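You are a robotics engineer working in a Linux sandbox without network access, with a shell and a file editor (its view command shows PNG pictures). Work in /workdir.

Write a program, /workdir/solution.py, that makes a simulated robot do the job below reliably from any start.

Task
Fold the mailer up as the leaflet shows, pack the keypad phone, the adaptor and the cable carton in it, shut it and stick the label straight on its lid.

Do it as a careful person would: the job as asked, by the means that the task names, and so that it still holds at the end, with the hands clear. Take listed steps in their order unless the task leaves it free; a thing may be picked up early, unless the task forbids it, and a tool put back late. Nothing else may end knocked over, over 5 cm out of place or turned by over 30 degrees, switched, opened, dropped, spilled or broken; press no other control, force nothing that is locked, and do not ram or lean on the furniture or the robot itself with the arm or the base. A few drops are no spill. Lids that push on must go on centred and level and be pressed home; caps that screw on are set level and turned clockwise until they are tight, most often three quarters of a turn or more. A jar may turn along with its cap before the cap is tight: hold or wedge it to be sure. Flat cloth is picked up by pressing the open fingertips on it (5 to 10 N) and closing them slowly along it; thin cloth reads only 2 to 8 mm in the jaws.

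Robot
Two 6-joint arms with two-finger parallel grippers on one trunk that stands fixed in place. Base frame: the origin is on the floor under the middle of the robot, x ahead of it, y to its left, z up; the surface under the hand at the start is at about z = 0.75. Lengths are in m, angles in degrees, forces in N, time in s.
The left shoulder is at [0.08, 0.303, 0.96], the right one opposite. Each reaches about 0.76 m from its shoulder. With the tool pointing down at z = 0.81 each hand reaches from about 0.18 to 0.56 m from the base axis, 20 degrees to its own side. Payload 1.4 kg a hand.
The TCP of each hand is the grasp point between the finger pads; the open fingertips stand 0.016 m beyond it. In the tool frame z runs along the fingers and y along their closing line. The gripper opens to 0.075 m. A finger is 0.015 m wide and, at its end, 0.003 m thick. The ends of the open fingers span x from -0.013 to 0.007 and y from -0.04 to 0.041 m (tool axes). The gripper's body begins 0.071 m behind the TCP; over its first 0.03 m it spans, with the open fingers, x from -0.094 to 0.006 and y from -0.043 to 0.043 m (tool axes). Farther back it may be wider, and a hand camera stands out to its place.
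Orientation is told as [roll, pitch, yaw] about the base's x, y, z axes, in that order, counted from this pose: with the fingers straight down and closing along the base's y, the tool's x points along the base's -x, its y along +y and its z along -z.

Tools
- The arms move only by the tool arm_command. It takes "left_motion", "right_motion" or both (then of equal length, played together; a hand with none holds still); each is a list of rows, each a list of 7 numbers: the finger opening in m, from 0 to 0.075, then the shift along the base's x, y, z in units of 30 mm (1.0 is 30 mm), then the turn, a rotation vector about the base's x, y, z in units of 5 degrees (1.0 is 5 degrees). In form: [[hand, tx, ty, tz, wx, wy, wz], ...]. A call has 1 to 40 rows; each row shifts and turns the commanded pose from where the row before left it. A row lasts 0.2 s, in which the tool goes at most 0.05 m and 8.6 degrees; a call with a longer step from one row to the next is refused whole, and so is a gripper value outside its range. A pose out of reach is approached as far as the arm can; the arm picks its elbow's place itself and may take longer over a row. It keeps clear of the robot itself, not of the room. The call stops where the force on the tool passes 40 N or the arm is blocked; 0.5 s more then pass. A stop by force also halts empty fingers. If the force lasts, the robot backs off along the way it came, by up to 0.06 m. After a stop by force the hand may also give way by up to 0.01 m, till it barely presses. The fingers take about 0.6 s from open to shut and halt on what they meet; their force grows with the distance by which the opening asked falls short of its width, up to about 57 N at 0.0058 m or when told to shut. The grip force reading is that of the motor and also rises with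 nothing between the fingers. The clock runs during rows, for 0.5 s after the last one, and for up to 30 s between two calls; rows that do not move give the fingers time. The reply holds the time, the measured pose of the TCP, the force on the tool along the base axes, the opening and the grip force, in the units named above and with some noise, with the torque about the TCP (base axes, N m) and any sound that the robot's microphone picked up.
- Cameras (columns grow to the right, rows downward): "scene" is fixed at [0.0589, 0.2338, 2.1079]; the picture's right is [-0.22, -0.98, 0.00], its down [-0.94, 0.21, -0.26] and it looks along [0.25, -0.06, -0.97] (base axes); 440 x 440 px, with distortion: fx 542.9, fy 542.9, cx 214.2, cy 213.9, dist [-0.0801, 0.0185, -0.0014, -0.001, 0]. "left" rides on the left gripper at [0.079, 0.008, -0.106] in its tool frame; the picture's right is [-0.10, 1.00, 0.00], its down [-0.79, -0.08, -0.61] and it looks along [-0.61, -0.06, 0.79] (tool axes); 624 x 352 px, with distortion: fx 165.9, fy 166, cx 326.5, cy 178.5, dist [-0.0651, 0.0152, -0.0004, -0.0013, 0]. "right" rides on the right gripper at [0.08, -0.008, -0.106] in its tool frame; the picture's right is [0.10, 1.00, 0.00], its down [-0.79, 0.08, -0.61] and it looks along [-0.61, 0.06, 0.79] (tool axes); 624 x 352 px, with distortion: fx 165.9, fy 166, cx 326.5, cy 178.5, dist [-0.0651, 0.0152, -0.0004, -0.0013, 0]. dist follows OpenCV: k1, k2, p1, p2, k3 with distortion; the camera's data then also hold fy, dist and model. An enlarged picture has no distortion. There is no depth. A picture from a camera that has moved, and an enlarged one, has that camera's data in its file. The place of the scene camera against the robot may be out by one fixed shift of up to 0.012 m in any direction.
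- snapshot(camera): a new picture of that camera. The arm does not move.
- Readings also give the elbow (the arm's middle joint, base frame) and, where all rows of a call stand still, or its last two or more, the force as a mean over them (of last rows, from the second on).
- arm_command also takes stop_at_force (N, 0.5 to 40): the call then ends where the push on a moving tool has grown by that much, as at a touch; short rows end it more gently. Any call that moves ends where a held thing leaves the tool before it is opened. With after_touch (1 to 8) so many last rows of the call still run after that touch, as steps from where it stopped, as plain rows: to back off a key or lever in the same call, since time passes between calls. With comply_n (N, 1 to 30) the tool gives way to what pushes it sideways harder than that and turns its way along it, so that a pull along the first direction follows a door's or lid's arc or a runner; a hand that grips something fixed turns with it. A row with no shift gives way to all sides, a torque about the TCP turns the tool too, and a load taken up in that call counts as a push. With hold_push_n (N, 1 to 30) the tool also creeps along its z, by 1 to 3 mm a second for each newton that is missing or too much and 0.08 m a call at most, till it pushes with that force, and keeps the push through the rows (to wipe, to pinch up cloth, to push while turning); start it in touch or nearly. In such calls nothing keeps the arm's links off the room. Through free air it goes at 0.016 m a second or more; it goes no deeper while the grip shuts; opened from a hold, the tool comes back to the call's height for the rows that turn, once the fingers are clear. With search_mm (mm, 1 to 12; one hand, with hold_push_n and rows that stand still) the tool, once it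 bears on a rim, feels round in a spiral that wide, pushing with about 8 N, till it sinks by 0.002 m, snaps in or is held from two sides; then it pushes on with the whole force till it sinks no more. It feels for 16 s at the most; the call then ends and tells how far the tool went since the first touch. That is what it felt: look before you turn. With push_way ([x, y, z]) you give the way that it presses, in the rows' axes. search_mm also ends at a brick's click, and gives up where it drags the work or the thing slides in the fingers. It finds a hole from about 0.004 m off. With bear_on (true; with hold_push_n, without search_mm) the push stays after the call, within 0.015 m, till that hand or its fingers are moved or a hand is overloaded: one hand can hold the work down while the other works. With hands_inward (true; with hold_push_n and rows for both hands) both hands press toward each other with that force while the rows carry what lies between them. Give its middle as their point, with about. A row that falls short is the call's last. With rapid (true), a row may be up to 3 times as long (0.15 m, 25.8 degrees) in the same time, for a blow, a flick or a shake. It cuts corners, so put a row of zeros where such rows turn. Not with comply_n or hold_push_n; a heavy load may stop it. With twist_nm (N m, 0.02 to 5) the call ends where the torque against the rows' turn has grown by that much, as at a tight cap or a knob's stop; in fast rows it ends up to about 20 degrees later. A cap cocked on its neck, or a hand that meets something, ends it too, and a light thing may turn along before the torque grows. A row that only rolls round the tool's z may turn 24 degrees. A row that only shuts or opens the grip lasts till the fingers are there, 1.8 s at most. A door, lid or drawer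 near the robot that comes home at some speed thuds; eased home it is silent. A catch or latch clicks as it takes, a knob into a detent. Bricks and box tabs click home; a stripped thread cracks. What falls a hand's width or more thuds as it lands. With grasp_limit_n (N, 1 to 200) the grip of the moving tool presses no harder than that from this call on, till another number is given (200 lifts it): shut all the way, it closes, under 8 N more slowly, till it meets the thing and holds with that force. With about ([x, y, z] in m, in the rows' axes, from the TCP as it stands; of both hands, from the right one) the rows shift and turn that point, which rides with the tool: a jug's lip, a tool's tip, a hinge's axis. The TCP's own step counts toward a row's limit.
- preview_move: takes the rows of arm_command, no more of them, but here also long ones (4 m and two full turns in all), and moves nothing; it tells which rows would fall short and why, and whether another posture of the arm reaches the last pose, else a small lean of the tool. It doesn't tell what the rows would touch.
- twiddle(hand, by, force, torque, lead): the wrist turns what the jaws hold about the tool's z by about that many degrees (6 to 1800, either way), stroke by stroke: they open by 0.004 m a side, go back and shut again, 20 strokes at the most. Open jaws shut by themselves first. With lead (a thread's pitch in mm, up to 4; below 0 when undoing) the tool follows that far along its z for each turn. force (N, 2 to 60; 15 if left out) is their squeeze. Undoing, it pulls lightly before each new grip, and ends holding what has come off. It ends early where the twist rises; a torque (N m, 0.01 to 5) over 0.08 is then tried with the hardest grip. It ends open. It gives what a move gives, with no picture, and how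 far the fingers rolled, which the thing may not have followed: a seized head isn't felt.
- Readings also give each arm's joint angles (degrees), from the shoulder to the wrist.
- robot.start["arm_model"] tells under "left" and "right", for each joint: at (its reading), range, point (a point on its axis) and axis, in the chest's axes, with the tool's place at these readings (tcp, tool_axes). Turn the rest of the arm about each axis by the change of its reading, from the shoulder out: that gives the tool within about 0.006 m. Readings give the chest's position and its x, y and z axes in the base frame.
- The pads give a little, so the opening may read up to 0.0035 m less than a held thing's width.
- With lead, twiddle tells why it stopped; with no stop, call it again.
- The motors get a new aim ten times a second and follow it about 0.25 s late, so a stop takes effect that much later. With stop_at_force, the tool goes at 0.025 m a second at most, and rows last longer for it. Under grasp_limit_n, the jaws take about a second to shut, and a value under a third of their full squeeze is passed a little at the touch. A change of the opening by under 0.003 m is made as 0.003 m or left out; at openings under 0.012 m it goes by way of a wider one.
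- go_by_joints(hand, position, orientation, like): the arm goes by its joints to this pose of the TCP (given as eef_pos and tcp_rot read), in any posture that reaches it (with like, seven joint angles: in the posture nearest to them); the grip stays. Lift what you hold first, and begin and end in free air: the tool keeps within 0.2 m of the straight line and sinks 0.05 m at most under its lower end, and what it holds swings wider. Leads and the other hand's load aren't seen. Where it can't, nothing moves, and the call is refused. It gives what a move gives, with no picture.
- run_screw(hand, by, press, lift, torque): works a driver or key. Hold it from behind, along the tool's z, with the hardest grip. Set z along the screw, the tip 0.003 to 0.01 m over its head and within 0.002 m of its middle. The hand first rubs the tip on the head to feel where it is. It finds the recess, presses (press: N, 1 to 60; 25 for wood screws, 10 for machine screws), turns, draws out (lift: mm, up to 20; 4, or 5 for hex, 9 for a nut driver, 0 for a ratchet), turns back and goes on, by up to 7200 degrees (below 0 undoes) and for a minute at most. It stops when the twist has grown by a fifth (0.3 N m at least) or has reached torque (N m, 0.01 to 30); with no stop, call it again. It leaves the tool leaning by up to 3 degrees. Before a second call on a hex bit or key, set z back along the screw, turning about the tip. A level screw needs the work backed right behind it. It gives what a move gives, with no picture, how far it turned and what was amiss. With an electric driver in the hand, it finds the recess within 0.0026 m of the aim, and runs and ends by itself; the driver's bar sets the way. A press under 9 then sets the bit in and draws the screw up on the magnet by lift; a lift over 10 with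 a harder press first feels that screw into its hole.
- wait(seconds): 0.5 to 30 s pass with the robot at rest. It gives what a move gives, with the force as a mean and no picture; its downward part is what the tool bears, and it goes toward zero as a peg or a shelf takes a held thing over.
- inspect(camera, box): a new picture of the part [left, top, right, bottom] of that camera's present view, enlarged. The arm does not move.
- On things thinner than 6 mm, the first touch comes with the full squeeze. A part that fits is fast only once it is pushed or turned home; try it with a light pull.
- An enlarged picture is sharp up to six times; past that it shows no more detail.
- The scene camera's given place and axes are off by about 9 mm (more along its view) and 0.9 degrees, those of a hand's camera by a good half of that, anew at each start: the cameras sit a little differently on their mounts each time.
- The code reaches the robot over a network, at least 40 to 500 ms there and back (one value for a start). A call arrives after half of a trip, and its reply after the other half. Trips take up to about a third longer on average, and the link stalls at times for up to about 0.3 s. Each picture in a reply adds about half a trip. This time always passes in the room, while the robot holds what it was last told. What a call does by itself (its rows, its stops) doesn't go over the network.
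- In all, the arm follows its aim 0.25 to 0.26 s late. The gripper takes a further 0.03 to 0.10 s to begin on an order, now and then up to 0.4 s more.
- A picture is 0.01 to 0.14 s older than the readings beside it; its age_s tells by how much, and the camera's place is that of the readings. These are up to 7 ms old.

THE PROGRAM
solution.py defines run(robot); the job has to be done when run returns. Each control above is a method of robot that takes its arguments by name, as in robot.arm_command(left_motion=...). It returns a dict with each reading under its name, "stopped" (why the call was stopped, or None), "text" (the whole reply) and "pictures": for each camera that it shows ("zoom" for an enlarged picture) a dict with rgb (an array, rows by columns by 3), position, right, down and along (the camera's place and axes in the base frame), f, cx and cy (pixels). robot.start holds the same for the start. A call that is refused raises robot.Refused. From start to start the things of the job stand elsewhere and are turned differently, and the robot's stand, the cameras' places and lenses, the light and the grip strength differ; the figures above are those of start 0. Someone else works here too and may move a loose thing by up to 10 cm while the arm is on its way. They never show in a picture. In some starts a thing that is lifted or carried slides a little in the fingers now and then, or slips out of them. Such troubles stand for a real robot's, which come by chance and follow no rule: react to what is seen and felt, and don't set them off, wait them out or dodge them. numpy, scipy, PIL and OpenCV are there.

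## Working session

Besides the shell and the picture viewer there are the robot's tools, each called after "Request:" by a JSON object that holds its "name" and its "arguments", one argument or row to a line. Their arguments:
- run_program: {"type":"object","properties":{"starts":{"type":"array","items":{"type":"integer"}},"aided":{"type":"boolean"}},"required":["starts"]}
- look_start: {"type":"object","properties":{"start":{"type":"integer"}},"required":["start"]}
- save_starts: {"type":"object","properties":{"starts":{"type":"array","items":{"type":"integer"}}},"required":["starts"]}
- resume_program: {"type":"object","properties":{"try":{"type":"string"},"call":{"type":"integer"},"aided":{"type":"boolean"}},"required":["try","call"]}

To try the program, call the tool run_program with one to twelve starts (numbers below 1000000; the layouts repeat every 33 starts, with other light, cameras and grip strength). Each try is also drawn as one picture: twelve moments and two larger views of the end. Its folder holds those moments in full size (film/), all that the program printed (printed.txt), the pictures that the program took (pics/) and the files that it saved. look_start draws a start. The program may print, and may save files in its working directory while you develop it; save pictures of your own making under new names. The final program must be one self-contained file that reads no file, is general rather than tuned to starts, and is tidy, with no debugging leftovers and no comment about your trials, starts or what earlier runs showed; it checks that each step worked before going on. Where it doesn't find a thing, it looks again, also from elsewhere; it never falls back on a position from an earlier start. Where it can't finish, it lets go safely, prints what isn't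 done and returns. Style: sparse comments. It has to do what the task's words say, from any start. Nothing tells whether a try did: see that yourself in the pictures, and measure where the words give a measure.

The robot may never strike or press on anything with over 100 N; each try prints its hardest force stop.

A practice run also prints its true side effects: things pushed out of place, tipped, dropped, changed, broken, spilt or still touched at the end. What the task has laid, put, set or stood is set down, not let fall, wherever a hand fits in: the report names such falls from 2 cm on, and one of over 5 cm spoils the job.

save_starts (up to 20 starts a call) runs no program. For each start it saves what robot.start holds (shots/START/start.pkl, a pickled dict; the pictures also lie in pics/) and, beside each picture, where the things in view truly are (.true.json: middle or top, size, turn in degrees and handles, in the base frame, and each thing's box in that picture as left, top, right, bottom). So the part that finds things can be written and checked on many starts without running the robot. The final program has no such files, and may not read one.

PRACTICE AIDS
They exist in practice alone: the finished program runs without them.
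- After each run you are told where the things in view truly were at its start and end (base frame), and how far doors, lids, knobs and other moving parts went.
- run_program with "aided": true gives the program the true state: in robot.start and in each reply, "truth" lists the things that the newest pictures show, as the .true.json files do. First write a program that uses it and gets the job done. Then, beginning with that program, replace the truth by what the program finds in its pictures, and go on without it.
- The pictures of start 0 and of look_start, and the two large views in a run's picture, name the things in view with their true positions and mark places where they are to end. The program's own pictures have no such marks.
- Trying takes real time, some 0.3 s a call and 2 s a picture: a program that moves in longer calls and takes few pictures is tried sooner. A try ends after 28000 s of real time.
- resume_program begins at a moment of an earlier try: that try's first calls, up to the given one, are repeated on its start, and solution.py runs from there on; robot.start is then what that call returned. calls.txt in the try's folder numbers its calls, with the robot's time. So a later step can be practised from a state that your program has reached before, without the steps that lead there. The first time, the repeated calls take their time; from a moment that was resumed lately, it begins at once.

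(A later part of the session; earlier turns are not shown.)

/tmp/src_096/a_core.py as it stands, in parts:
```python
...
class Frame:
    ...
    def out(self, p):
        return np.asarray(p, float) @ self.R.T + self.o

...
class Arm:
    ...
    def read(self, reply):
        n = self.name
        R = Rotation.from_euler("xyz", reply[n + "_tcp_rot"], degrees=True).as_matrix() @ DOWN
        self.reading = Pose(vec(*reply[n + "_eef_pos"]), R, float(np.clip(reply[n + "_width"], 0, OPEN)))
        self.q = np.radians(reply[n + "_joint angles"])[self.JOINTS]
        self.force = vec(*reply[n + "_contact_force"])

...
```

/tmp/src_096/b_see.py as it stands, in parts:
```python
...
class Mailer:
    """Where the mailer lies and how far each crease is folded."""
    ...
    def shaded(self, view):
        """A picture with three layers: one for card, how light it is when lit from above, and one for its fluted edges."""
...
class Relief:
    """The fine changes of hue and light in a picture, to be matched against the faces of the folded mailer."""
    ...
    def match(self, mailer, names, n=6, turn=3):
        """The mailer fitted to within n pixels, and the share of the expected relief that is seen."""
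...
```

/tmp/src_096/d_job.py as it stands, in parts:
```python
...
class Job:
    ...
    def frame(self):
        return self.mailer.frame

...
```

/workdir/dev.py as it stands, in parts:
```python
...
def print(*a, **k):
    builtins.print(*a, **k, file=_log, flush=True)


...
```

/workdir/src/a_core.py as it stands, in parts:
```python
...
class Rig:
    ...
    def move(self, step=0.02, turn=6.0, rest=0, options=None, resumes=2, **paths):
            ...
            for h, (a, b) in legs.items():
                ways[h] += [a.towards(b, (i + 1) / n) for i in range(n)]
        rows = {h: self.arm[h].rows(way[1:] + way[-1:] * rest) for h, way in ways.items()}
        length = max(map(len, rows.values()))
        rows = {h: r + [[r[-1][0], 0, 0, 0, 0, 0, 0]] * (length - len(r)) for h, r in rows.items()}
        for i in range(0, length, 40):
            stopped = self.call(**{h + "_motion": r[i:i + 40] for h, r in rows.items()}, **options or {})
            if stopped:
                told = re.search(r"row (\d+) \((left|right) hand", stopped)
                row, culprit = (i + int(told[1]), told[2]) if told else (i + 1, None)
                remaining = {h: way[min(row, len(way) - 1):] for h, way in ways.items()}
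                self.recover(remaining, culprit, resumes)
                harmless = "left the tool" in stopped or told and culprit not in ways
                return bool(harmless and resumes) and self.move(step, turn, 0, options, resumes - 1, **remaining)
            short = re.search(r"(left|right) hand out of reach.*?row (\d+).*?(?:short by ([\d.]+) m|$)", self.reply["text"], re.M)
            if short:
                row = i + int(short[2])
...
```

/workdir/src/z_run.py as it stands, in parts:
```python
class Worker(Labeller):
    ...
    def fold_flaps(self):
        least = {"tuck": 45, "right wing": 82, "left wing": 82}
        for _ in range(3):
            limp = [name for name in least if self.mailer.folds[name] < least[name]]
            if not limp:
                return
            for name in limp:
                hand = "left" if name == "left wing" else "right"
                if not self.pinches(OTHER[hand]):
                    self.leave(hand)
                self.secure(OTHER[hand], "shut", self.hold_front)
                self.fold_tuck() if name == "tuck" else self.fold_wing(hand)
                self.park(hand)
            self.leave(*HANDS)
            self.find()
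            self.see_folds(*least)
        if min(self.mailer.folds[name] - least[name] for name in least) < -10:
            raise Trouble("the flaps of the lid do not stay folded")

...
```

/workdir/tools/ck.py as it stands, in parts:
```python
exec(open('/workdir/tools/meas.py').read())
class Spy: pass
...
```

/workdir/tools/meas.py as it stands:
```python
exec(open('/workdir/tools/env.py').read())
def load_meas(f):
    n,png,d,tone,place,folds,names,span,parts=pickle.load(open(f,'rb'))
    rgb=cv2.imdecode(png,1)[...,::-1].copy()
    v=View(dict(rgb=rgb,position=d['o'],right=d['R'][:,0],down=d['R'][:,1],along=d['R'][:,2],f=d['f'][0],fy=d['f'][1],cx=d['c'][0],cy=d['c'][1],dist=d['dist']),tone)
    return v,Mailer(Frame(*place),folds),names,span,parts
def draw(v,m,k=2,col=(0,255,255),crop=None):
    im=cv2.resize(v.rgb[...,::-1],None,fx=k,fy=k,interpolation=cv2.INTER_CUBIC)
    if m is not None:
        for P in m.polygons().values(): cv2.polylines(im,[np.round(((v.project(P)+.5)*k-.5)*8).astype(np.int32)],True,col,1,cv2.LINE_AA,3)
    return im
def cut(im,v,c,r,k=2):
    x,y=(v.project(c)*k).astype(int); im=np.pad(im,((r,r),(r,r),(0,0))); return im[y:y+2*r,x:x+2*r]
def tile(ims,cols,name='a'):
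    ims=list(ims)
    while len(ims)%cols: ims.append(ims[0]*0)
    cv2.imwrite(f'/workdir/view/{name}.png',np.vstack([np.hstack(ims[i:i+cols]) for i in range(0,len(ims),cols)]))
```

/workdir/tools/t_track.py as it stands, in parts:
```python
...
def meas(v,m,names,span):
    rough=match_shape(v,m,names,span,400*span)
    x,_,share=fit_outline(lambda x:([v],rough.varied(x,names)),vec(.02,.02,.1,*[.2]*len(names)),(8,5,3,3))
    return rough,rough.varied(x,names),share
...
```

```bash
cd /workdir && ls runs/096_start143/meas_5[5-9]* && python - <<'P'
exec(open('tools/meas.py').read())
fs=sorted(glob.glob('runs/096_start143/meas_5[5-9]*.pkl'))
v,m,names,span,parts=load_meas(fs[0])
rel=Relief(v,0.26); m=rel.match(m,('lid',))[0]
ims=[cut(draw(v,None,3),v,m.frame.out((0.02,0,.09)),300,3)]
for a in (90,45):
    ims.append(cut(draw(v,Mailer(m.frame,m.folds|{'right wing':a}),3),v,m.frame.out((0.02,0,.09)),300,3))
tile(ims,3)
w=rel.seen+rel.card[...,None]*(0.1,0,0)
for a in range(-15,111,10):
    s=(Mailer(m.frame,m.folds|{'right wing':a}).shaded(v)*w).sum((0,1)); print(a,s.round(0),s.sum().round(0))
P
sed -n 100,174p src/b_see.py
```

```text
runs/096_start143/meas_563.pkl
runs/096_start143/meas_564.pkl
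runs/096_start143/meas_579.pkl
runs/096_start143/meas_580.pkl
runs/096_start143/meas_595.pkl
runs/096_start143/meas_596.pkl
-15 [317. 392. 569.] 1278.0
-5 [335. 391. 568.] 1294.0
5 [361. 391. 565.] 1316.0
15 [380. 389. 555.] 1324.0
25 [422. 387. 550.] 1359.0
35 [460. 385. 541.] 1386.0
45 [445. 408. 586.] 1439.0
55 [437. 412. 564.] 1413.0
65 [437. 411. 567.] 1415.0
75 [437. 412. 571.] 1419.0
85 [431. 413. 563.] 1407.0
95 [431. 416. 577.] 1424.0
105 [431. 416. 570.] 1417.0
        self.folds = dict.fromkeys(self.PANELS, 0.0) | (folds or {})

    def varied(self, x, names=()):
        f = self.frame
        folds = {n: self.folds[n] + np.degrees(a) for n, a in zip(names, x[3:])}
        return Mailer(Frame(f.o[0] + x[0], f.o[1] + x[1], f.yaw + np.degrees(x[2])), self.folds | folds)

    @classmethod
    def outline(cls, name):
        flat = np.array(cls.PANELS[name][2]) / 1000
        return np.c_[flat, np.full(len(flat), cls.CARD / 2)]

    def placements(self):
        """For each panel, the turn and shift that take it from the flat blank to its place."""
        placed = {None: (self.frame.R, self.frame.o)}
        for name, (parent, way, _) in self.PANELS.items():
            R, t = placed[parent]
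            if self.folds[name]:
                way = vec(*way, 0)
                crease = way * (self.outline(name) @ way).min() + (0, 0, self.CARD / 2)
                turn = expm(cross(way, (0, 0, 1)) * np.radians(self.folds[name]))
                R, t = R @ turn, t + R @ (crease - turn @ crease)
            placed[name] = R, t
        del placed[None]
        return placed

    def polygons(self):
        return {name: self.outline(name) @ R.T + t for name, (R, t) in self.placements().items()}

    def distance(self, P):
        """How near these points come to the panels that stand up."""
        gaps = [1.0]
        for name, (R, t) in self.placements().items():
            corners, Q = self.outline(name), (P - t) @ R
            if (corners @ R[2] + t[2]).max() > BENCH + 0.012:
                gaps.append(np.linalg.norm(Q - np.clip(Q, corners.min(0), corners.max(0)), axis=1).min() - self.CARD / 2)
        return min(gaps)

    def silhouette(self, view):
        mask = np.zeros(view.rgb.shape[:2], np.uint8)
        for corners in self.polygons().values():
            ring = np.concatenate([np.linspace(a, b, 4, False) for a, b in zip(corners, np.roll(corners, -1, 0))])
            cv2.fillPoly(mask, [np.round(view.project(ring) * 8).astype(np.int32)], 1, shift=3)
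        return mask

    def shaded(self, view):
        """A picture with three layers: one for card, how light it is when lit from above, and one for its fluted edges."""
        image = np.zeros((*view.rgb.shape[:2], 3), np.float32)
        panels = [(self.outline(name) @ R.T + t, R[:, 2]) for name, (R, t) in self.placements().items()]
        for corners, normal in sorted(panels, key=lambda panel: panel[0][:, 2].mean()):
            half = normal * np.sign((view.o - corners[0]) @ normal) * self.CARD / 2
            near, far = np.round(view.project(np.array([corners + half, corners - half])) * 8).astype(np.int32)
            for edge in np.stack([near, far, np.roll(far, 1, 0), np.roll(near, 1, 0)], 1):
                cv2.fillPoly(image, [edge], (1, -0.3, 1), shift=3)
            cv2.fillPoly(image, [near], (1, 0.75 * abs(normal[2]) - 0.55, 0), shift=3)
        return image


def rim_samples(spacing=0.005):
    """Points along the edges of all panels, each with its edge's direction and its panel's number."""
    rows = []
    for k, name in enumerate(Mailer.PANELS):
        corners = Mailer.outline(name)
        for a, b in zip(corners, np.roll(corners, -1, 0)):
            n = int(np.linalg.norm(b - a) / spacing)
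            rows += [np.r_[a + (b - a) * (i + 0.5) / n, unit(b - a), k] for i in range(n) if n > 1]
    rows = np.array(rows)
    return rows[:, :3], rows[:, 3:6], rows[:, 6].astype(int)


RIM, RIM_WAY, RIM_PANEL = rim_samples()


def rim(mailer, eye):
    """The edge samples on the faces turned to the eye, their directions and the ways out of the card."""
```

View /workdir/view/a.png

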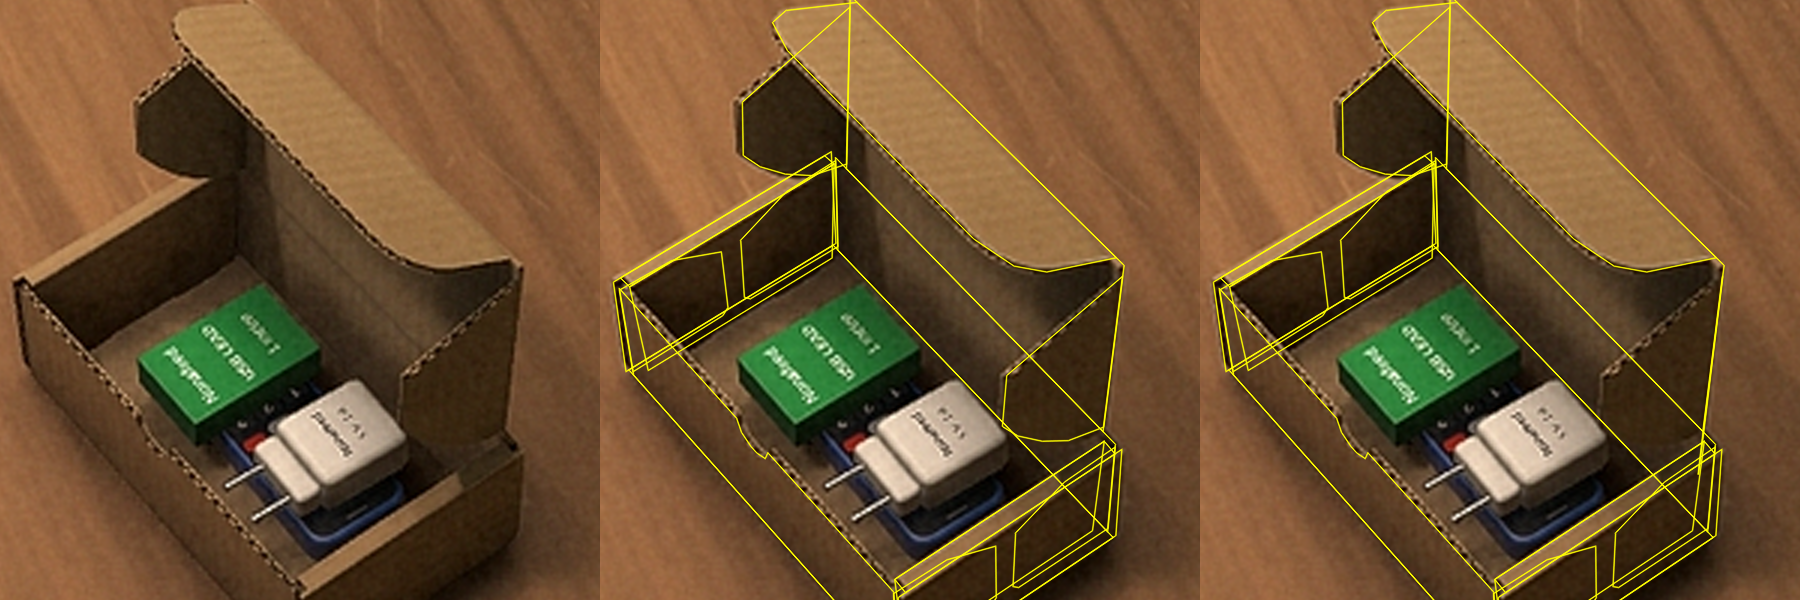

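```bash
cd /workdir && grep -h see_folds runs/09[456]_*/log.txt | sed 's/ *.see_folds //' | grep -v '^$' | sed -E 's/(left|right) //g; s/ ear//g' | tr '\n' '|' | fold -w 220; echo; echo ---153; awk '/#### fold_right_side/{f=1} f' runs/096_start153/log.txt | sed -E 's/ (bw|fw|lbe|lfe|liw|low|lwt|rbe|rfe|riw|row|rwt|llwg|rlwg)=-?[0-9]+//g' | cut -c1-170 | tail -n +38 | head -90
```

```text
   .see_folds|back 85/86 front 100/98|   .see_folds|back 80/84 front 80/87|tuck 65/61 wing 40/88 wing 90/91|tuck 65/61 wing 40/93 wing 90/91|tuck 65/61 wing 35/96 wing 90/91|tuck 65/61 wing 80/99 wing 90/91|tuck 65/61 wi
ng 80/100 wing 90/91|tuck 65/61 wing 80/101 wing 90/91|tuck 60/61 wing 80/102 wing 90/91|tuck 60/61 wing 80/102 wing 90/91|   .see_folds|back 85/87 front 100/99|   .see_folds|back 80/83 front 90/90|   .see_folds|back 85/
86 front 100/97|   .see_folds|back 80/84 front 85/87|   .see_folds|back 85/86 front 100/100|   .see_folds|back 80/82 front 90/90|tuck 60/60 wing 95/93 wing 85/92|   .see_folds|back 85/88 front 100/98|   .see_folds|back 7
5/82 front 75/88|tuck 50/52 wing 90/89 wing 95/90|   .see_folds|back 85/85 front 100/100|   .see_folds|back 80/84 front 85/87|tuck 70/64 wing 95/91 wing 95/90|   .see_folds|back 85/82 front 105/101|   .see_folds|back 90/
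88 front 100/99|   .see_folds|back 80/86 front 75/85|tuck 65/62 wing 100/91 wing 90/90|   .see_folds|back 85/86 front 100/98|   .see_folds|back 80/84 front 100/86|tuck 65/65 wing 105/92 wing 95/90|   .see_folds|back 85/8
5 front 105/99|   .see_folds|back 70/83 front 75/90|tuck 65/64 wing 90/93 wing 95/92|   .see_folds|back 85/86 front 110/98|   .see_folds|back 85/85 front 85/87|tuck 65/64 wing 90/93 wing 90/90|   .see_folds|back 85/87 fr
ont 100/98|   .see_folds|back 85/84 front 85/86|tuck 60/60 wing 90/89 wing 90/90|   .see_folds|back 85/86 front 100/101|   .see_folds|back 85/86 front 90/91|tuck 65/64 wing 95/93 wing 90/92|tuck 110/100 wing 90/91 wing 7
5/92|   .see_folds|back 85/86 front 105/98|   .see_folds|back 80/84 front 85/89|tuck 65/48 wing 85/88 wing 110/26|tuck 40/52 wing 80/6 wing 85/88|tuck 45/47 wing -10/-3 wing 90/89|tuck 45/47 wing -10/-3 wing 90/89|tuck 4
0/47 wing -10/-3 wing 90/89|   .see_folds|back 85/84 front 100/98|   .see_folds|back 85/84 front 85/88|tuck 60/62 wing 90/90 wing 90/90|   .see_folds|back 85/86 front 100/99|   .see_folds|back 85/85 front 85/88|tuck 65/6
2 wing 95/92 wing 90/91|tuck 45/88 wing 90/91 wing 90/92|tuck 35/88 wing 90/91 wing 85/92|tuck 30/88 wing 90/91 wing 90/92|   .see_folds|back 85/84 front 100/98|   .see_folds|back 80/83 front 85/89|tuck 60/62 wing 90/91 
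wing 90/90|   .see_folds|back 85/86 front 95/99|   .see_folds|back 80/83 front 90/89|tuck 60/61 wing 90/89 wing 85/88|   .see_folds|back 85/85 front 100/98|   .see_folds|back 85/84 front 90/89|tuck 60/62 wing 90/90 wing 
90/92|   .see_folds|back 85/86 front 100/97|   .see_folds|back 85/85 front 85/87|tuck 60/60 wing 25/88 wing 85/88|tuck 60/60 wing 90/93 wing 85/88|   .see_folds|back 85/85 front 105/101|   .see_folds|back 85/86 front 90/
91|tuck 65/68 wing 95/94 wing 90/91|tuck 110/56 wing 90/91 wing 95/94|tuck -15/71 wing 90/91 wing 85/93|tuck 35/56 wing 90/91 wing 80/93|tuck 40/56 wing 90/91 wing 110/93|   .see_folds|back 90/87 front 105/99|   .see_fol
ds|back 85/84 front 85/89|tuck 60/61 wing 90/92 wing 90/90|   .see_folds|back 85/86 front 105/100|   .see_folds|back 85/86 front 85/87|tuck 65/59 wing 90/92 wing 90/91|   .see_folds|back -15/86 front 90/98|   .see_folds|
back 85/86 front 85/88|tuck 65/61 wing 45/91 wing 90/89|tuck 65/61 wing 40/97 wing 90/89|tuck 65/61 wing 40/99 wing 90/89|   .see_folds|back 85/87 front 100/98|   .see_folds|back 85/83 front 90/89|tuck 65/61 wing 95/92 w
ing 90/89|   .see_folds|back 85/84 front 110/100|   .see_folds|back 80/82 front 90/90|tuck 65/62 wing 90/90 wing 90/90|   .see_folds|back 85/86 front 100/98|   .see_folds|back 85/85 front 85/89|tuck 60/62 wing 95/93 wing
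 90/91|   .see_folds|back 85/86 front 105/98|   .see_folds|back 85/84 front 95/89|tuck 65/63 wing 90/89 wing 90/90|   .see_folds|back 85/85 front 100/98|   .see_folds|back 85/85 front 85/87|   .see_folds|back 85/85 front
 105/100|   .see_folds|back 80/84 front 90/90|tuck 60/63 wing 95/94 wing 90/92|   .see_folds|back 85/84 front 105/101|   .see_folds|back 85/85 front 100/91|tuck 60/61 wing 95/94 wing 95/92|
---153
422 pick+16 L[267 112 63] F[2 0 -1] w47 g21 m[-1 1 1] 0
   .pick True keypad phone (0, 33) w47
423 travel+21 L[-9 220 94] F[-1 0 0] w47 g21 m[-1 1 1] 0
   .travel True
   .measure 0.35 (0.405 0.059 6) err [-1  1  1] 0 t0 {'back': 89.0, 'lid': 0.6} [89.0, 0.6, 89.0]
   track [405.  59.] 5.6 {} True
424 seen m[-1 1 1] 0
425 lay_in+6 L[-11 -1 94] F[-2 2 -1] w47 g22 m[-1 1 1] 0
426 follow+5 L[-8 -1 76] F[-1 0 0] w47 g21 m[-1 1 1] 0
427 follow+5 L[-7 -1 78] F[2 -1 -1] w47 g22 m[-1 1 1] 0
428 follow+5 L[-8 0 78] F[-1 1 -1] w47 g21 m[-1 1 1] 0
429 follow+5 L[-6 0 81] F[1 -1 -1] w47 g21 m[-1 1 1] 0
430 set_down+4 L[7 1 11] F[0 1 1] w47 g21 m[-1 1 2] 0
431 set_down+7 L[6 -1 12] F[0 0 2] w57 m[-3 2 1] 1
432 set_down+8 L[-7 -2 96] F[-1 1 -1] w57 m[-6 3 1] 1
   .set_down True keypad phone [ 7 -1 11] -91 t0
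433 lay_in+7 L[-9 219 95] F[-1 -1 -1] w57 m[-6 3 1] 1
434 withdraw+1 L[-7 219 127] F[0 0 -2] w57 m[-6 3 1] 1
435 travel+21 L[-125 504 212] F[-1 -2 -1] w75 m[-6 3 1] 1 
   .travel True
   .pack keypad phone [ 7 -1 11] -91 t0
   .measure 0.36 (0.399 0.059 6) err [-1  2  1] 1 t0 {'back': 89.0, 'lid': -1.4} [89.0, -1.2, 89.0]
   track [399.  59.] 6.2 {} True
436 seen m[-1 2 1] 1 
   .search adaptor white 0.93 (0.270 0.244 90) [ 9  3 11] 1 t0
   .previews True
   .previews True
   .previews True
   .previews True
442 travel+21 L[-108 196 104] F[-2 1 0] w62 m[-1 2 1] 1
   .travel True
443 pick+5 L[-109 195 69] F[0 1 0] w62 m[-1 2 1] 1
   .in_place True
445 follow+5 L[-110 196 33] F[0 1 1] w62 m[-1 2 1] 1
446 follow+5 L[-108 197 35] F[2 0 -1] w62 m[-1 2 1] 1
447 pick+11 L[-107 198 16] F[1 1 1] w62 m[-1 2 1] 1
448 pick+11 L[-107 197 6] F[0 -1 1] w62 m[-1 2 1] 1
449 pick+14 L[-107 195 4] F[0 1 2] w37 g21 m[-1 2 1] 1
450 pick+16 L[-108 195 70] F[-1 0 -1] w37 g20 m[-1 2 1] 1
   .pick True adaptor (180, 33) w37
451 travel+21 L[0 219 90] F[-2 1 -1] w37 g20 m[-1 2 1] 1
   .travel True
   .measure 0.33 (0.398 0.059 6) err [0 2 1] 0 t0 {'back': 89.0, 'lid': -2.0} [89.0, -1.2, 89.0]
   track [398.  59.] 6.5 {} True
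452 seen m[0 2 1] 0
453 lay_in+6 L[0 -32 92] F[-2 3 -2] w37 g20 m[0 2 1] 0
454 follow+5 L[3 -33 79] F[1 -2 0] w37 g20 m[0 2 1] 0
455 follow+5 L[3 -32 78] F[0 0 1] w37 g20 m[0 2 1] 0
456 set_down+4 L[14 -32 24] F[1 1 1] w37 g21 m[0 2 1] 0
457 set_down+7 L[14 -33 24] F[-2 0 1] w48 m[0 2 1] 0
458 set_down+8 L[1 -34 93] F[0 0 -2] w48 m[0 2 1] 0
   .set_down True adaptor [  1 -32  31] -180 t0
459 lay_in+7 L[3 218 93] F[2 -1 0] w48 m[0 2 1] 0
460 withdraw+1 L[3 217 124] F[1 0 -2] w48 m[0 2 1] 0
461 travel+21 L[-111 504 213] F[-2 -2 -2] w75 m[0 2 1] 0 
   .travel True
   .pack adaptor [  1 -32  31] -180 t0
   .measure 0.35 (0.399 0.060 7) err [0 2 1] 0 t0 {'back': 89.0, 'lid': -1.4} [89.0, -1.2, 89.0]
   track [399.  60.] 6.6 {} True
462 seen m[0 2 1] 0 
   .search cable carton green 0.93 (0.545 0.210 70) [2 4 9] 2 t0
   .previews True
   .previews True
466 travel+21 L[162 130 110] F[-4 3 -1] w66 m[2 1 13] 0 t13 l=-3
   .travel True
467 pick+5 L[169 130 82] F[-1 2 2] w66 m[-1 -9 21] 4 t21 l=-3
   .in_place False
   .pick False cable carton (0, 27) w66
469 withdraw+1 L[162 133 97] F[-3 2 -1] w66 m[-2 -8 18] 4 t18 l=-2
470 travel+21 L[-112 504 213] F[-2 -2 -1] w74 m[-6 -9 1] 4 
   .travel True
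   .measure 0.36 (0.395 0.049 10) err [-1  1  1] 0 t0 {'back': 89.0, 'lid': -0.0} [89.0, -2.5, 89.0]
   track [395.  49.] 10.5 {} True
471 seen m[-1 1 1] 0 
   .search cable carton green 0.93 (0.545 0.210 70) [2 4 9] 2 t0
   .previews True
   .previews True
   .previews True
476 travel+21 L[181 127 110] F[2 -1 1] w66 m[2 2 18] 0 t18 l=-2
   .travel True
477 pick+5 L[180 128 76] F[2 0 3] w66 m[-2 -12 29] 8 t31 l=-2
   .in_place False
   .pick False cable carton (0, 33) w66
479 withdraw+1 L[178 129 100] F[-3 2 -1] w66 m[-7 -13 22] 8 t23 l=-2
480 travel+21 L[-71 519 213] F[-2 -2 -1] w75 m[-12 -13 1] 8 
   .travel True
   .measure 0.37 (0.386 0.032 17) err [1 1 1] 1 t0 {'back': 89.0, 'lid': 0.6} [89.3, -2.3, 89.0]
   track [386.  32.] 16.8 {} True
481 seen m[1 1 1] 1 
   .search cable carton green 0.93 (0.545 0.210 70) [2 4 9] 2 t0
```

```bash
cd /workdir && awk '/#### fold_right_side/{f=1} f' runs/096_start153/log.txt | sed -E 's/ (bw|fw|lbe|lfe|liw|low|lwt|rbe|rfe|riw|row|rwt|llwg|rlwg)=-?[0-9]+//g' | cut -c1-170 | tail -n +128 | grep -v previews | head -50; grep -n "hand_cloud" -A14 src/c_room.py | head -40; grep -E 'plan|search cable' runs/096_start153/log.txt | head; ls runs/096_start153/pics | tail -22 | grep png | tr '\n' ' '; ls runs/096_start153/film
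```

```text
487 travel+21 L[206 119 110] F[-4 4 -1] w66 m[1 1 1] 1
   .travel True
488 pick+5 L[206 119 72] F[-1 1 1] w66 m[1 1 1] 1
489 follow+5 L[205 119 37] F[-1 1 0] w66 m[1 1 1] 1
490 follow+5 L[204 123 34] F[1 0 -1] w66 m[1 1 1] 1
491 pick+11 L[205 123 18] F[0 0 1] w66 m[1 1 1] 1
492 pick+11 L[205 123 6] F[0 -1 1] w66 m[1 1 1] 1
493 pick+14 L[205 120 6] F[-3 1 0] w41 g20 m[1 1 1] 1
494 pick+16 L[204 121 66] F[3 -2 -1] w41 g21 m[1 1 1] 1
   .pick True cable carton (0, 33) w41
495 travel+21 L[-7 216 92] F[1 0 0] w41 g21 m[-61 12 1] 33
   .travel True
   .measure 0.02 (0.331 0.017 24) err [-3 11  1] 26 t0 {'back': 89.0, 'lid': -4.0} [91.2, 1.1, 89.0]
   .measure 0.40 (0.326 0.025 49) err [0 2 1] 1 t0 {'back': 89.0, 'lid': 4.0} [91.2, 1.1, 89.0]
   track [326.  25.] 48.8 {} True
497 seen m[0 2 1] 1
  [498] >> left hand out of reach, approached as far as the arm can: row 5 (row 5: the arm would meet the robot's body; short by 0.009 m and 2.0 degrees)
498 lay_in+6 L[33 201 95] F[4 0 1] w41 g21 m[0 2 1] 1
  [499] >> left hand out of reach, approached as far as the arm can: row 1 (row 1: the arm would meet the robot's body; short by 0.008 m and 2.0 degrees)
499 lay_in+7 L[33 201 95] F[3 0 -1] w41 g21 m[0 2 1] 1
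500 withdraw+1 L[45 188 127] F[-1 1 -1] w40 g50 m[0 2 1] 1
  [501] >> heard: thud, thud
501 travel+21 L[330 415 214] F[-3 -1 -1] w75 m[0 2 1] 1 
   .travel True
   .measure 0.38 (0.325 0.025 49) err [0 2 1] 1 t0 {'back': 89.0, 'lid': 4.0} [91.2, 1.1, 89.4]
   track [325.  25.] 49.1 {} True
502 seen m[0 2 1] 1 
   .search cable carton green 0.47 (0.473 0.343 66) [-321  237 -695] 70 t180
   .search cable carton green 0.63 (0.460 0.348 -92) [ 214 -328 -695] 48 t180
   .search cable carton green 0.49 (0.286 -0.344 -38) [-429  287 -695] -6 t180
   .search cable carton cold 0.57 (0.596 0.306 0) [-471 -160 -695] -44 t180
   .search cable carton cold 0.61 (0.325 0.064 -44) [-201  -80 -695] 0 t180
   .search cable carton cold 0.69 (0.368 0.018 226) [  77 -263 -695] -90 t180
509 views+5 L[291 204 255] F[-2 3 -2] w75 m[0 2 1] 1 
   ~park l[1 1 3]
   .search cable carton cold 0.57 (0.603 0.214 -36) [-347 -336 -695] -8 t180
512 views+5 L[191 197 253] F[0 1 -1] w75 m[0 2 1] 1
   ~park l[-1  3  1]
   .search cable carton cold 0.55 (0.709 0.090 -88) [ -76 -582 -695] 44 t180
#### FAIL pack_all Traceback (most recent call last):
  File "solution.py", line 2665, in steps
    try: step()
         ~~~~^^
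  File "solution.py", line 2351, in pack_all
    self.pack(thing)
    ~~~~~~~~~^^^^^^^
  File "solution.py", line 2570, in g
    r = f(self, *a, **k)
  File "solution.py", line 2074, in pack
    self.locate(thing)
15:def hand_cloud(w):
16-    """Points on the fingers, the gripper and its camera, in the tool frame."""
17-    rings = [(corners_of(x, 0.006, *sorted((s * w / 2, s * (w / 2 + t)))), z) for s in (1, -1)
18-             for z, x, t in ((TIP, -0.005, 0.003), (0.004, -0.016, 0.006), (-0.009, -0.028, 0.009), (-0.034, -0.055, 0.017))]
19-    rings += [(corners_of(-0.094, 0.006, -0.045, 0.045), z) for z in (-0.06, -0.083)]
20-    rings += [(corners_of(-0.075, 0.1, -0.025, 0.025), z) for z in (-0.1, -0.135)]
21-    rings += [(corners_of(-0.08, 0, -0.045, 0.045), z) for z in (-0.17, -0.21)]
22-    return np.concatenate([np.linspace(a, b, int(np.linalg.norm(b - a) / 0.008) + 1, False) + (0, 0, z)
23-                           for ring, z in rings for a, b in zip(ring, np.roll(ring, -1, 0))])
24-
25-
26-class Stage:
27-    """A part of the work: where the arms can do it, and the room that it takes on the bench and above.
28-
29-    Each row of reach holds a heading and the least and most x and y; front must stay on the bench.
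   .search cable carton green 0.91 (0.548 0.216 70) [-5  4  9] 2 t0
   .plan 11.7 (0.390 -0.010 0) (0.405 0.030 10) (0.405 0.030 10) (0.405 0.110 5) (0.400 0.060 5) (0.400 0.060 5) ['keypad phone', 'adaptor'] edge 0.233
   .search cable carton green 0.93 (0.548 0.216 72) [-4  4  9] 0 t0
   .search cable carton green 0.93 (0.548 0.216 72) [-4  4  9] 0 t0
   .search cable carton green 0.93 (0.545 0.210 70) [2 4 9] 2 t0
   .search cable carton green 0.93 (0.545 0.210 70) [2 4 9] 2 t0
   .search cable carton green 0.93 (0.545 0.210 70) [2 4 9] 2 t0
   .search cable carton green 0.47 (0.473 0.343 66) [-321  237 -695] 70 t180
   .search cable carton green 0.63 (0.460 0.348 -92) [ 214 -328 -695] 48 t180
   .search cable carton green 0.49 (0.286 -0.344 -38) [-429  287 -695] -6 t180
546_zoom.png 547_zoom.png 553_zoom.png 554_zoom.png 555_zoom.png 556_zoom.png 557_zoom.png 558_zoom.png 559_zoom.png 561_left.png 564_left.png 00_0s.png
01_35s.png
02_61s.png
03_101s.png
04_150s.png
05_187s.png
06_260s.png
07_325s.png
08_455s.png
09_626s.png
10_698s.png
11_792s.png
```

```bash
cd /workdir && ls runs/096_start153/pics | grep png | awk -F_ '$1>495' | tr '\n' ' '; python - <<'P'
import cv2,numpy as np,glob,os
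d='runs/096_start153/pics/'
fs=[f for f in sorted(glob.glob(d+'*_left.png')) if 500<int(os.path.basename(f)[:3])<560]
print(fs)
ims=[cv2.imread(f) for f in fs[:3]]
z=[f for f in sorted(glob.glob(d+'*_zoom.png')) if 505<int(os.path.basename(f)[:3])<520]
ims.append(cv2.resize(cv2.imread(z[0]),(352,352)))
a=np.hstack(ims[:2]); b=np.hstack(ims[2:]); b=np.pad(b,((0,0),(0,a.shape[1]-b.shape[1]),(0,0)))
cv2.imwrite('view/a.png',np.vstack([a,b]))
P
sed -n 1,14p src/c_room.py; sed -n 26,200p src/c_room.py
```

```text
501_zoom.png 511_zoom.png 512_zoom.png 517_left.png 520_zoom.png 521_zoom.png 528_left.png 531_zoom.png 532_zoom.png 546_zoom.png 547_zoom.png 553_zoom.png 554_zoom.png 555_zoom.png 556_zoom.png 557_zoom.png 558_zoom.png 559_zoom.png 561_left.png 564_left.png ['runs/096_start153/pics/517_left.png', 'runs/096_start153/pics/528_left.png']


BLANK = ((-0.117, 0.117, -0.142, 0.142), (-0.056, 0.056, -0.231, 0.231), (0.117, 0.278, -0.08, 0.08),
         (0.125, 0.21, -0.139, 0.139))
MIDDLE = vec(0.05, 0, 0)


def outline_points(boxes, spacing=0.012):
    rings = [corners_of(*box)[:, :2] for box in boxes]
    return np.concatenate([np.linspace(a, b, int(np.linalg.norm(b - a) / spacing) + 1, False)
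                           for ring in rings for a, b in zip(ring, np.roll(ring, -1, 0))])


@functools.cache
class Stage:
    """A part of the work: where the arms can do it, and the room that it takes on the bench and above.

    Each row of reach holds a heading and the least and most x and y; front must stay on the bench.
    """

    def __init__(self, reach, best, low, tall, front):
        self.low, self.tall, self.front = low, tall, front
        reach, frames = np.array(reach, float), []
        for yaw in np.arange(reach[0, 0], reach[-1, 0] + 1, 5):
            x0, x1, y0, y1 = (np.interp(yaw, reach[:, 0], column) for column in reach.T[1:])
            frames += [(x, y, yaw) for x in np.arange(np.ceil(x0 * 200), x1 * 200 + 0.1) / 200
                       for y in np.arange(np.ceil(y0 * 100), y1 * 100 + 0.1) / 100]
        self.frames = np.array(frames)
        self.unease = (((self.frames - best) / (0.06, 0.12, 30)) ** 2).sum(1)


STAGES = {
    "flat": Stage(((0, 0.37, 0.415, -0.01, 0.05), (10, 0.37, 0.43, -0.03, 0.09), (20, 0.365, 0.41, -0.01, 0.09)), (0.405, 0.02, 3),
                  BLANK + ((-0.165, -0.11, -0.08, 0.1), (0.15, 0.2, 0.1, 0.165), (0.06, 0.115, 0.2, 0.235)),
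                  ((-0.03, 0.09, -0.255, -0.2), (0, 0.25, 0.14, 0.295)), (-0.062, 0.09)),
    "ears": Stage(((0, 0.385, 0.43, -0.04, 0.05), (10, 0.4, 0.44, -0.04, 0.11)), (0.41, 0.02, 3),
                  (BLANK[1], (-0.125, 0.095, -0.15, 0.175)),
                  ((-0.14, 0.05, -0.295, 0.295), (0.05, 0.085, -0.23, 0.23), (0.085, 0.185, 0.1, 0.29)), (-0.056, 0.05)),
    "left": Stage(((-5, 0.385, 0.44, -0.09, 0.1), (0, 0.385, 0.44, -0.09, 0.12), (10, 0.395, 0.44, -0.09, 0.12)), (0.41, 0.02, 0),
                  (BLANK[1], (-0.06, 0.06, 0.2, 0.255), (-0.135, -0.1, 0.295, 0.325)), ((-0.16, 0.055, 0.2, 0.365),), (-0.056, 0.05)),
    "right": Stage(((0, 0.385, 0.44, -0.06, 0.18), (10, 0.39, 0.44, -0.06, 0.18)), (0.41, 0.02, 0),
                   ((-0.06, 0.06, -0.255, 0.13),), ((-0.16, 0.055, -0.375, -0.2),), (-0.056, 0.05)),
    "pack": Stage(((0, 0.385, 0.43, -0.05, 0.1), (10, 0.385, 0.43, -0.05, 0.1)), (0.41, -0.02, 3),
                  ((-0.06, 0.06, -0.1, 0.13),), ((0.04, 0.08, -0.14, 0.14), (-0.06, 0.06, -0.14, 0.2)), (-0.056, 0.05)),
    "shut": Stage(((5, 0.37, 0.415, 0.06, 0.12), (10, 0.37, 0.415, 0.06, 0.12)), (0.39, 0.075, 7),
                  ((-0.06, 0.06, -0.1, 0.1),), ((-0.11, 0, -0.25, 0.25),), (-0.056, 0.05)),
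}


class Room:
    """The distances from what stands on the bench, and the plans that keep the work clear of it."""

    def __init__(self, view, mailer, things, label):
        top = self.top = Map(view, (0.5, 0.04), 0.6, 0.005)
        blank = top.painted(*mailer.polygons().values())
        feeder = top.painted(label.out(corners_of(*FEEDER)))
        known = top.painted(*(t.frame.out(corners_of(*t.box(0.015))) for t in things))
        share = (top.wood | blank | known | feeder)[:, abs(top.y[0] - 0.05) < 0.35].mean(1)
        self.edge = top.x[(share < 0.4) & (top.x[:, 0] < 0.4), 0].max() + 0.003
        known |= cv2.dilate(blank.astype(np.uint8), np.ones((5, 5), np.uint8)) > 0
        clutter = (~top.wood & ~known & (top.x > self.edge + 0.012)).astype(np.uint8)
        _, labels, stats, _ = cv2.connectedComponentsWithStats(clutter)
        clutter &= stats[labels, cv2.CC_STAT_AREA] > 12
        self.tall = self.distances((cv2.morphologyEx(clutter, cv2.MORPH_OPEN, np.ones((6, 6), np.uint8)) > 0) | feeder)
        plinths = top.red & (self.tall < 0.035) & (self.distances(feeder) > 0.05) & ~known
        self.low = self.distances((clutter > 0) | feeder | plinths)

    def distances(self, mask):
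        mask[0, 0] = True
        return ((distance_transform_edt(~mask) - distance_transform_edt(mask)) * self.top.cell).astype(np.float32)

    def around(self, *things):
        return self.distances(self.top.painted(*(t.frame.out(corners_of(*t.box())) for t in things)))

    def read(self, field, P):
        i, j = np.moveaxis(self.top.cells(P).astype(np.float32), 2, 0)
        return cv2.remap(field, j, i, cv2.INTER_LINEAR, borderMode=cv2.BORDER_REPLICATE)

    def clearance(self, P):
        return min(np.maximum(self.read(field, P[None]), P[:, 2] - BENCH - height).min()
                   for field, height in ((self.low, 0.016), (self.tall, 0.2)))

    @staticmethod
    def spread(frames, points):
        c, s = cos(frames[:, 2:]), sin(frames[:, 2:])
        u, v = np.atleast_2d(points).T
        return np.dstack([frames[:, :1] + c * u - s * v, frames[:, 1:2] + s * u + c * v])

    def gap(self, field, frames, boxes):
        """For each frame, how near these boxes come to what the field measures."""
        return self.read(field, self.spread(frames, outline_points(boxes))).min(1)

    def crowding(self, field, frames, boxes, margin=0.022):
        return (np.maximum(margin - self.gap(field, frames, boxes), 0) / 0.012) ** 2

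    def covering(self, field, frames, boxes, thing):
        inside = np.zeros(len(frames), bool)
        d = thing.frame.o[:2] - frames[:, :2]
        c, s = cos(frames[:, 2]), sin(frames[:, 2])
        u, v = c * d[:, 0] + s * d[:, 1], c * d[:, 1] - s * d[:, 0]
        for u0, u1, v0, v1 in boxes:
            inside |= (u0 < u) & (u < u1) & (v0 < v) & (v < v1)
        return inside | (self.gap(field, frames, boxes) < 0.014)

    def plan(self, start, things):
        """A frame for each stage, a way for the blank to the first, and the things that must give way."""
        fields, own, hits = [self.around(t) for t in things], [], []
        for stage in STAGES.values():
            over = self.edge - self.spread(stage.frames, stage.front)[:, 0, 0]
            own.append(stage.unease + (np.maximum(over, 0) / 0.008) ** 2 + self.crowding(self.low, stage.frames, stage.low)
                       + self.crowding(self.tall, stage.frames, stage.tall))
            hits.append(np.array([self.covering(f, stage.frames, stage.low, t) for f, t in zip(fields, things)]))
        hits[-1][:] = False
        lattice = Lattice(self, start, fields, things)
        best = (np.inf,)
        for stay in map(np.array, itertools.product((1, 0), repeat=len(things))):
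            costs = [c + 30 * stay @ h for c, h in zip(own, hits)]
            for k, stage in reversed(list(enumerate(STAGES.values()))[:-1]):
                costs[k] = costs[k] + (self.carrying(stage.frames, list(STAGES.values())[k + 1].frames) + costs[k + 1]).min(1)
            frames, cost = [], costs[0].min() + 2.5 * (1 - stay).sum()
            for stage, c in zip(STAGES.values(), costs):
                frames.append(stage.frames[(c + (self.carrying(frames[-1][None], stage.frames)[0] if frames else 0)).argmin()])
            effort, way = lattice.way(frames[0], stay)
            if cost + effort < best[0]:
                best = cost + effort, dict(zip(STAGES, frames)), way, [t for t, s in zip(things, stay) if not s]
        return best

    def way(self, start, goal, things):
        return Lattice(self, start, [self.around(t) for t in things], things).way(goal, np.ones(len(things)))[1]

    def needed(self, frames, way):
        """The distance from the part of the bench that this plan needs."""
        rings = [Frame(*f).out(corners_of(*box)) for f in way for box in BLANK]
        rings += [Frame(*f).out(corners_of(*box)) for name, f in frames.items() if name != "shut" for box in STAGES[name].low]
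        return self.distances(self.top.painted(*rings))

    def spots(self, thing, needed, others):
        """Places for a thing, the best first: clear of the work, with room for the fingers."""
        frames = np.moveaxis(np.mgrid[0.27:0.68:0.01, 0.04:0.5:0.01, -90:90:15], 0, 3).reshape(-1, 3)
        frames = frames[self.gap(np.minimum(needed, self.low), frames, [(0, 0.002, 0, 0.002)]) > 0.02]
        body, fingers = [oblong(thing.length + 2 * thing.pins, thing.width)], [thing.fingers()]
        near = np.minimum(self.around(*others), self.low)
        over = self.edge + 0.015 - self.spread(frames, outline_points(body))[..., 0].min(1)
        cost = (self.crowding(needed, frames, body, 0.025) + 8 * self.crowding(near, frames, body + fingers, 0.016)
                + self.crowding(self.tall, frames, [(-0.13, 0.06, -0.06, 0.06)], 0.01) + (np.maximum(over, 0) / 0.01) ** 2
                + (((frames - (0.45, 0.3, -10)) / (0.3, 0.4, 150)) ** 2).sum(1))
        for other in others:
            cost += self.crowding(self.distances(self.top.painted(other.frame.out(corners_of(*other.fingers())))), frames, body, 0.012)
        return [(cost[k], Frame(*frames[k])) for k in cost.argsort()[:400]]

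    @staticmethod
    def carrying(a, b):
        far = np.linalg.norm((a[:, None] - b) / (0.2, 0.3, 40), axis=2)
        return far + 0.3 * (far > 1e-6)


class Lattice:
    """The places and headings through which the flat blank can be slid."""

    STEP = vec(0.01, 0.015, 7.5)

    def __init__(self, room, start, fields, things):
        self.origin = vec(*start.out(MIDDLE)[:2], start.yaw)
        low = np.minimum(np.ceil(((max(0.33, room.edge + 0.07), -0.15) - self.origin[:2]) / self.STEP[:2]), 0)
        high = np.maximum(np.floor(((0.54, 0.18) - self.origin[:2]) / self.STEP[:2]), 0)
        cells = np.moveaxis(np.mgrid[low[0]:high[0] + 1, low[1]:high[1] + 1, -28:29], 0, 3).reshape(-1, 3)
        self.middles = self.origin + cells * self.STEP
        self.frames = np.c_[room.spread(self.middles, -MIDDLE[:2])[:, 0], self.middles[:, 2]]
        self.crowding = np.concatenate([room.crowding(room.low, f, BLANK, 0.018) for f in np.array_split(self.frames, 4)])
        self.hits = np.array([np.concatenate([room.covering(field, f, BLANK, t) for f in np.array_split(self.frames, 4)])
                              for field, t in zip(fields, things)])
        self.first = abs(cells).sum(1).argmin()
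        self.hits &= abs(cells).max(1) > 1
        self.pairs = cKDTree(cells).query_pairs(1.8, output_type="ndarray").T
        self.lengths = np.linalg.norm((cells[self.pairs[0]] - cells[self.pairs[1]]) * self.STEP * (1, 1, 0.002), axis=1)

    def way(self, goal, stay):
        toll = 1 + 3 * self.crowding + 300 * stay @ self.hits
        graph = csr_matrix((self.lengths * toll[self.pairs].mean(0), self.pairs), (len(toll),) * 2)
        effort, before = dijkstra(graph, False, self.first, True)
        off = self.frames - goal
        off[:, 2] = wrap(off[:, 2])
        node = (effort + 1000 * np.linalg.norm(off * (1, 1, 0.002), axis=1)).argmin()
        way, total = [self.frames[node] - off[node]], effort[node]
        while before[node] >= 0:
            node = before[node]
            way.append(self.frames[node])
        return 4 * total, np.array(way[::-1])
```

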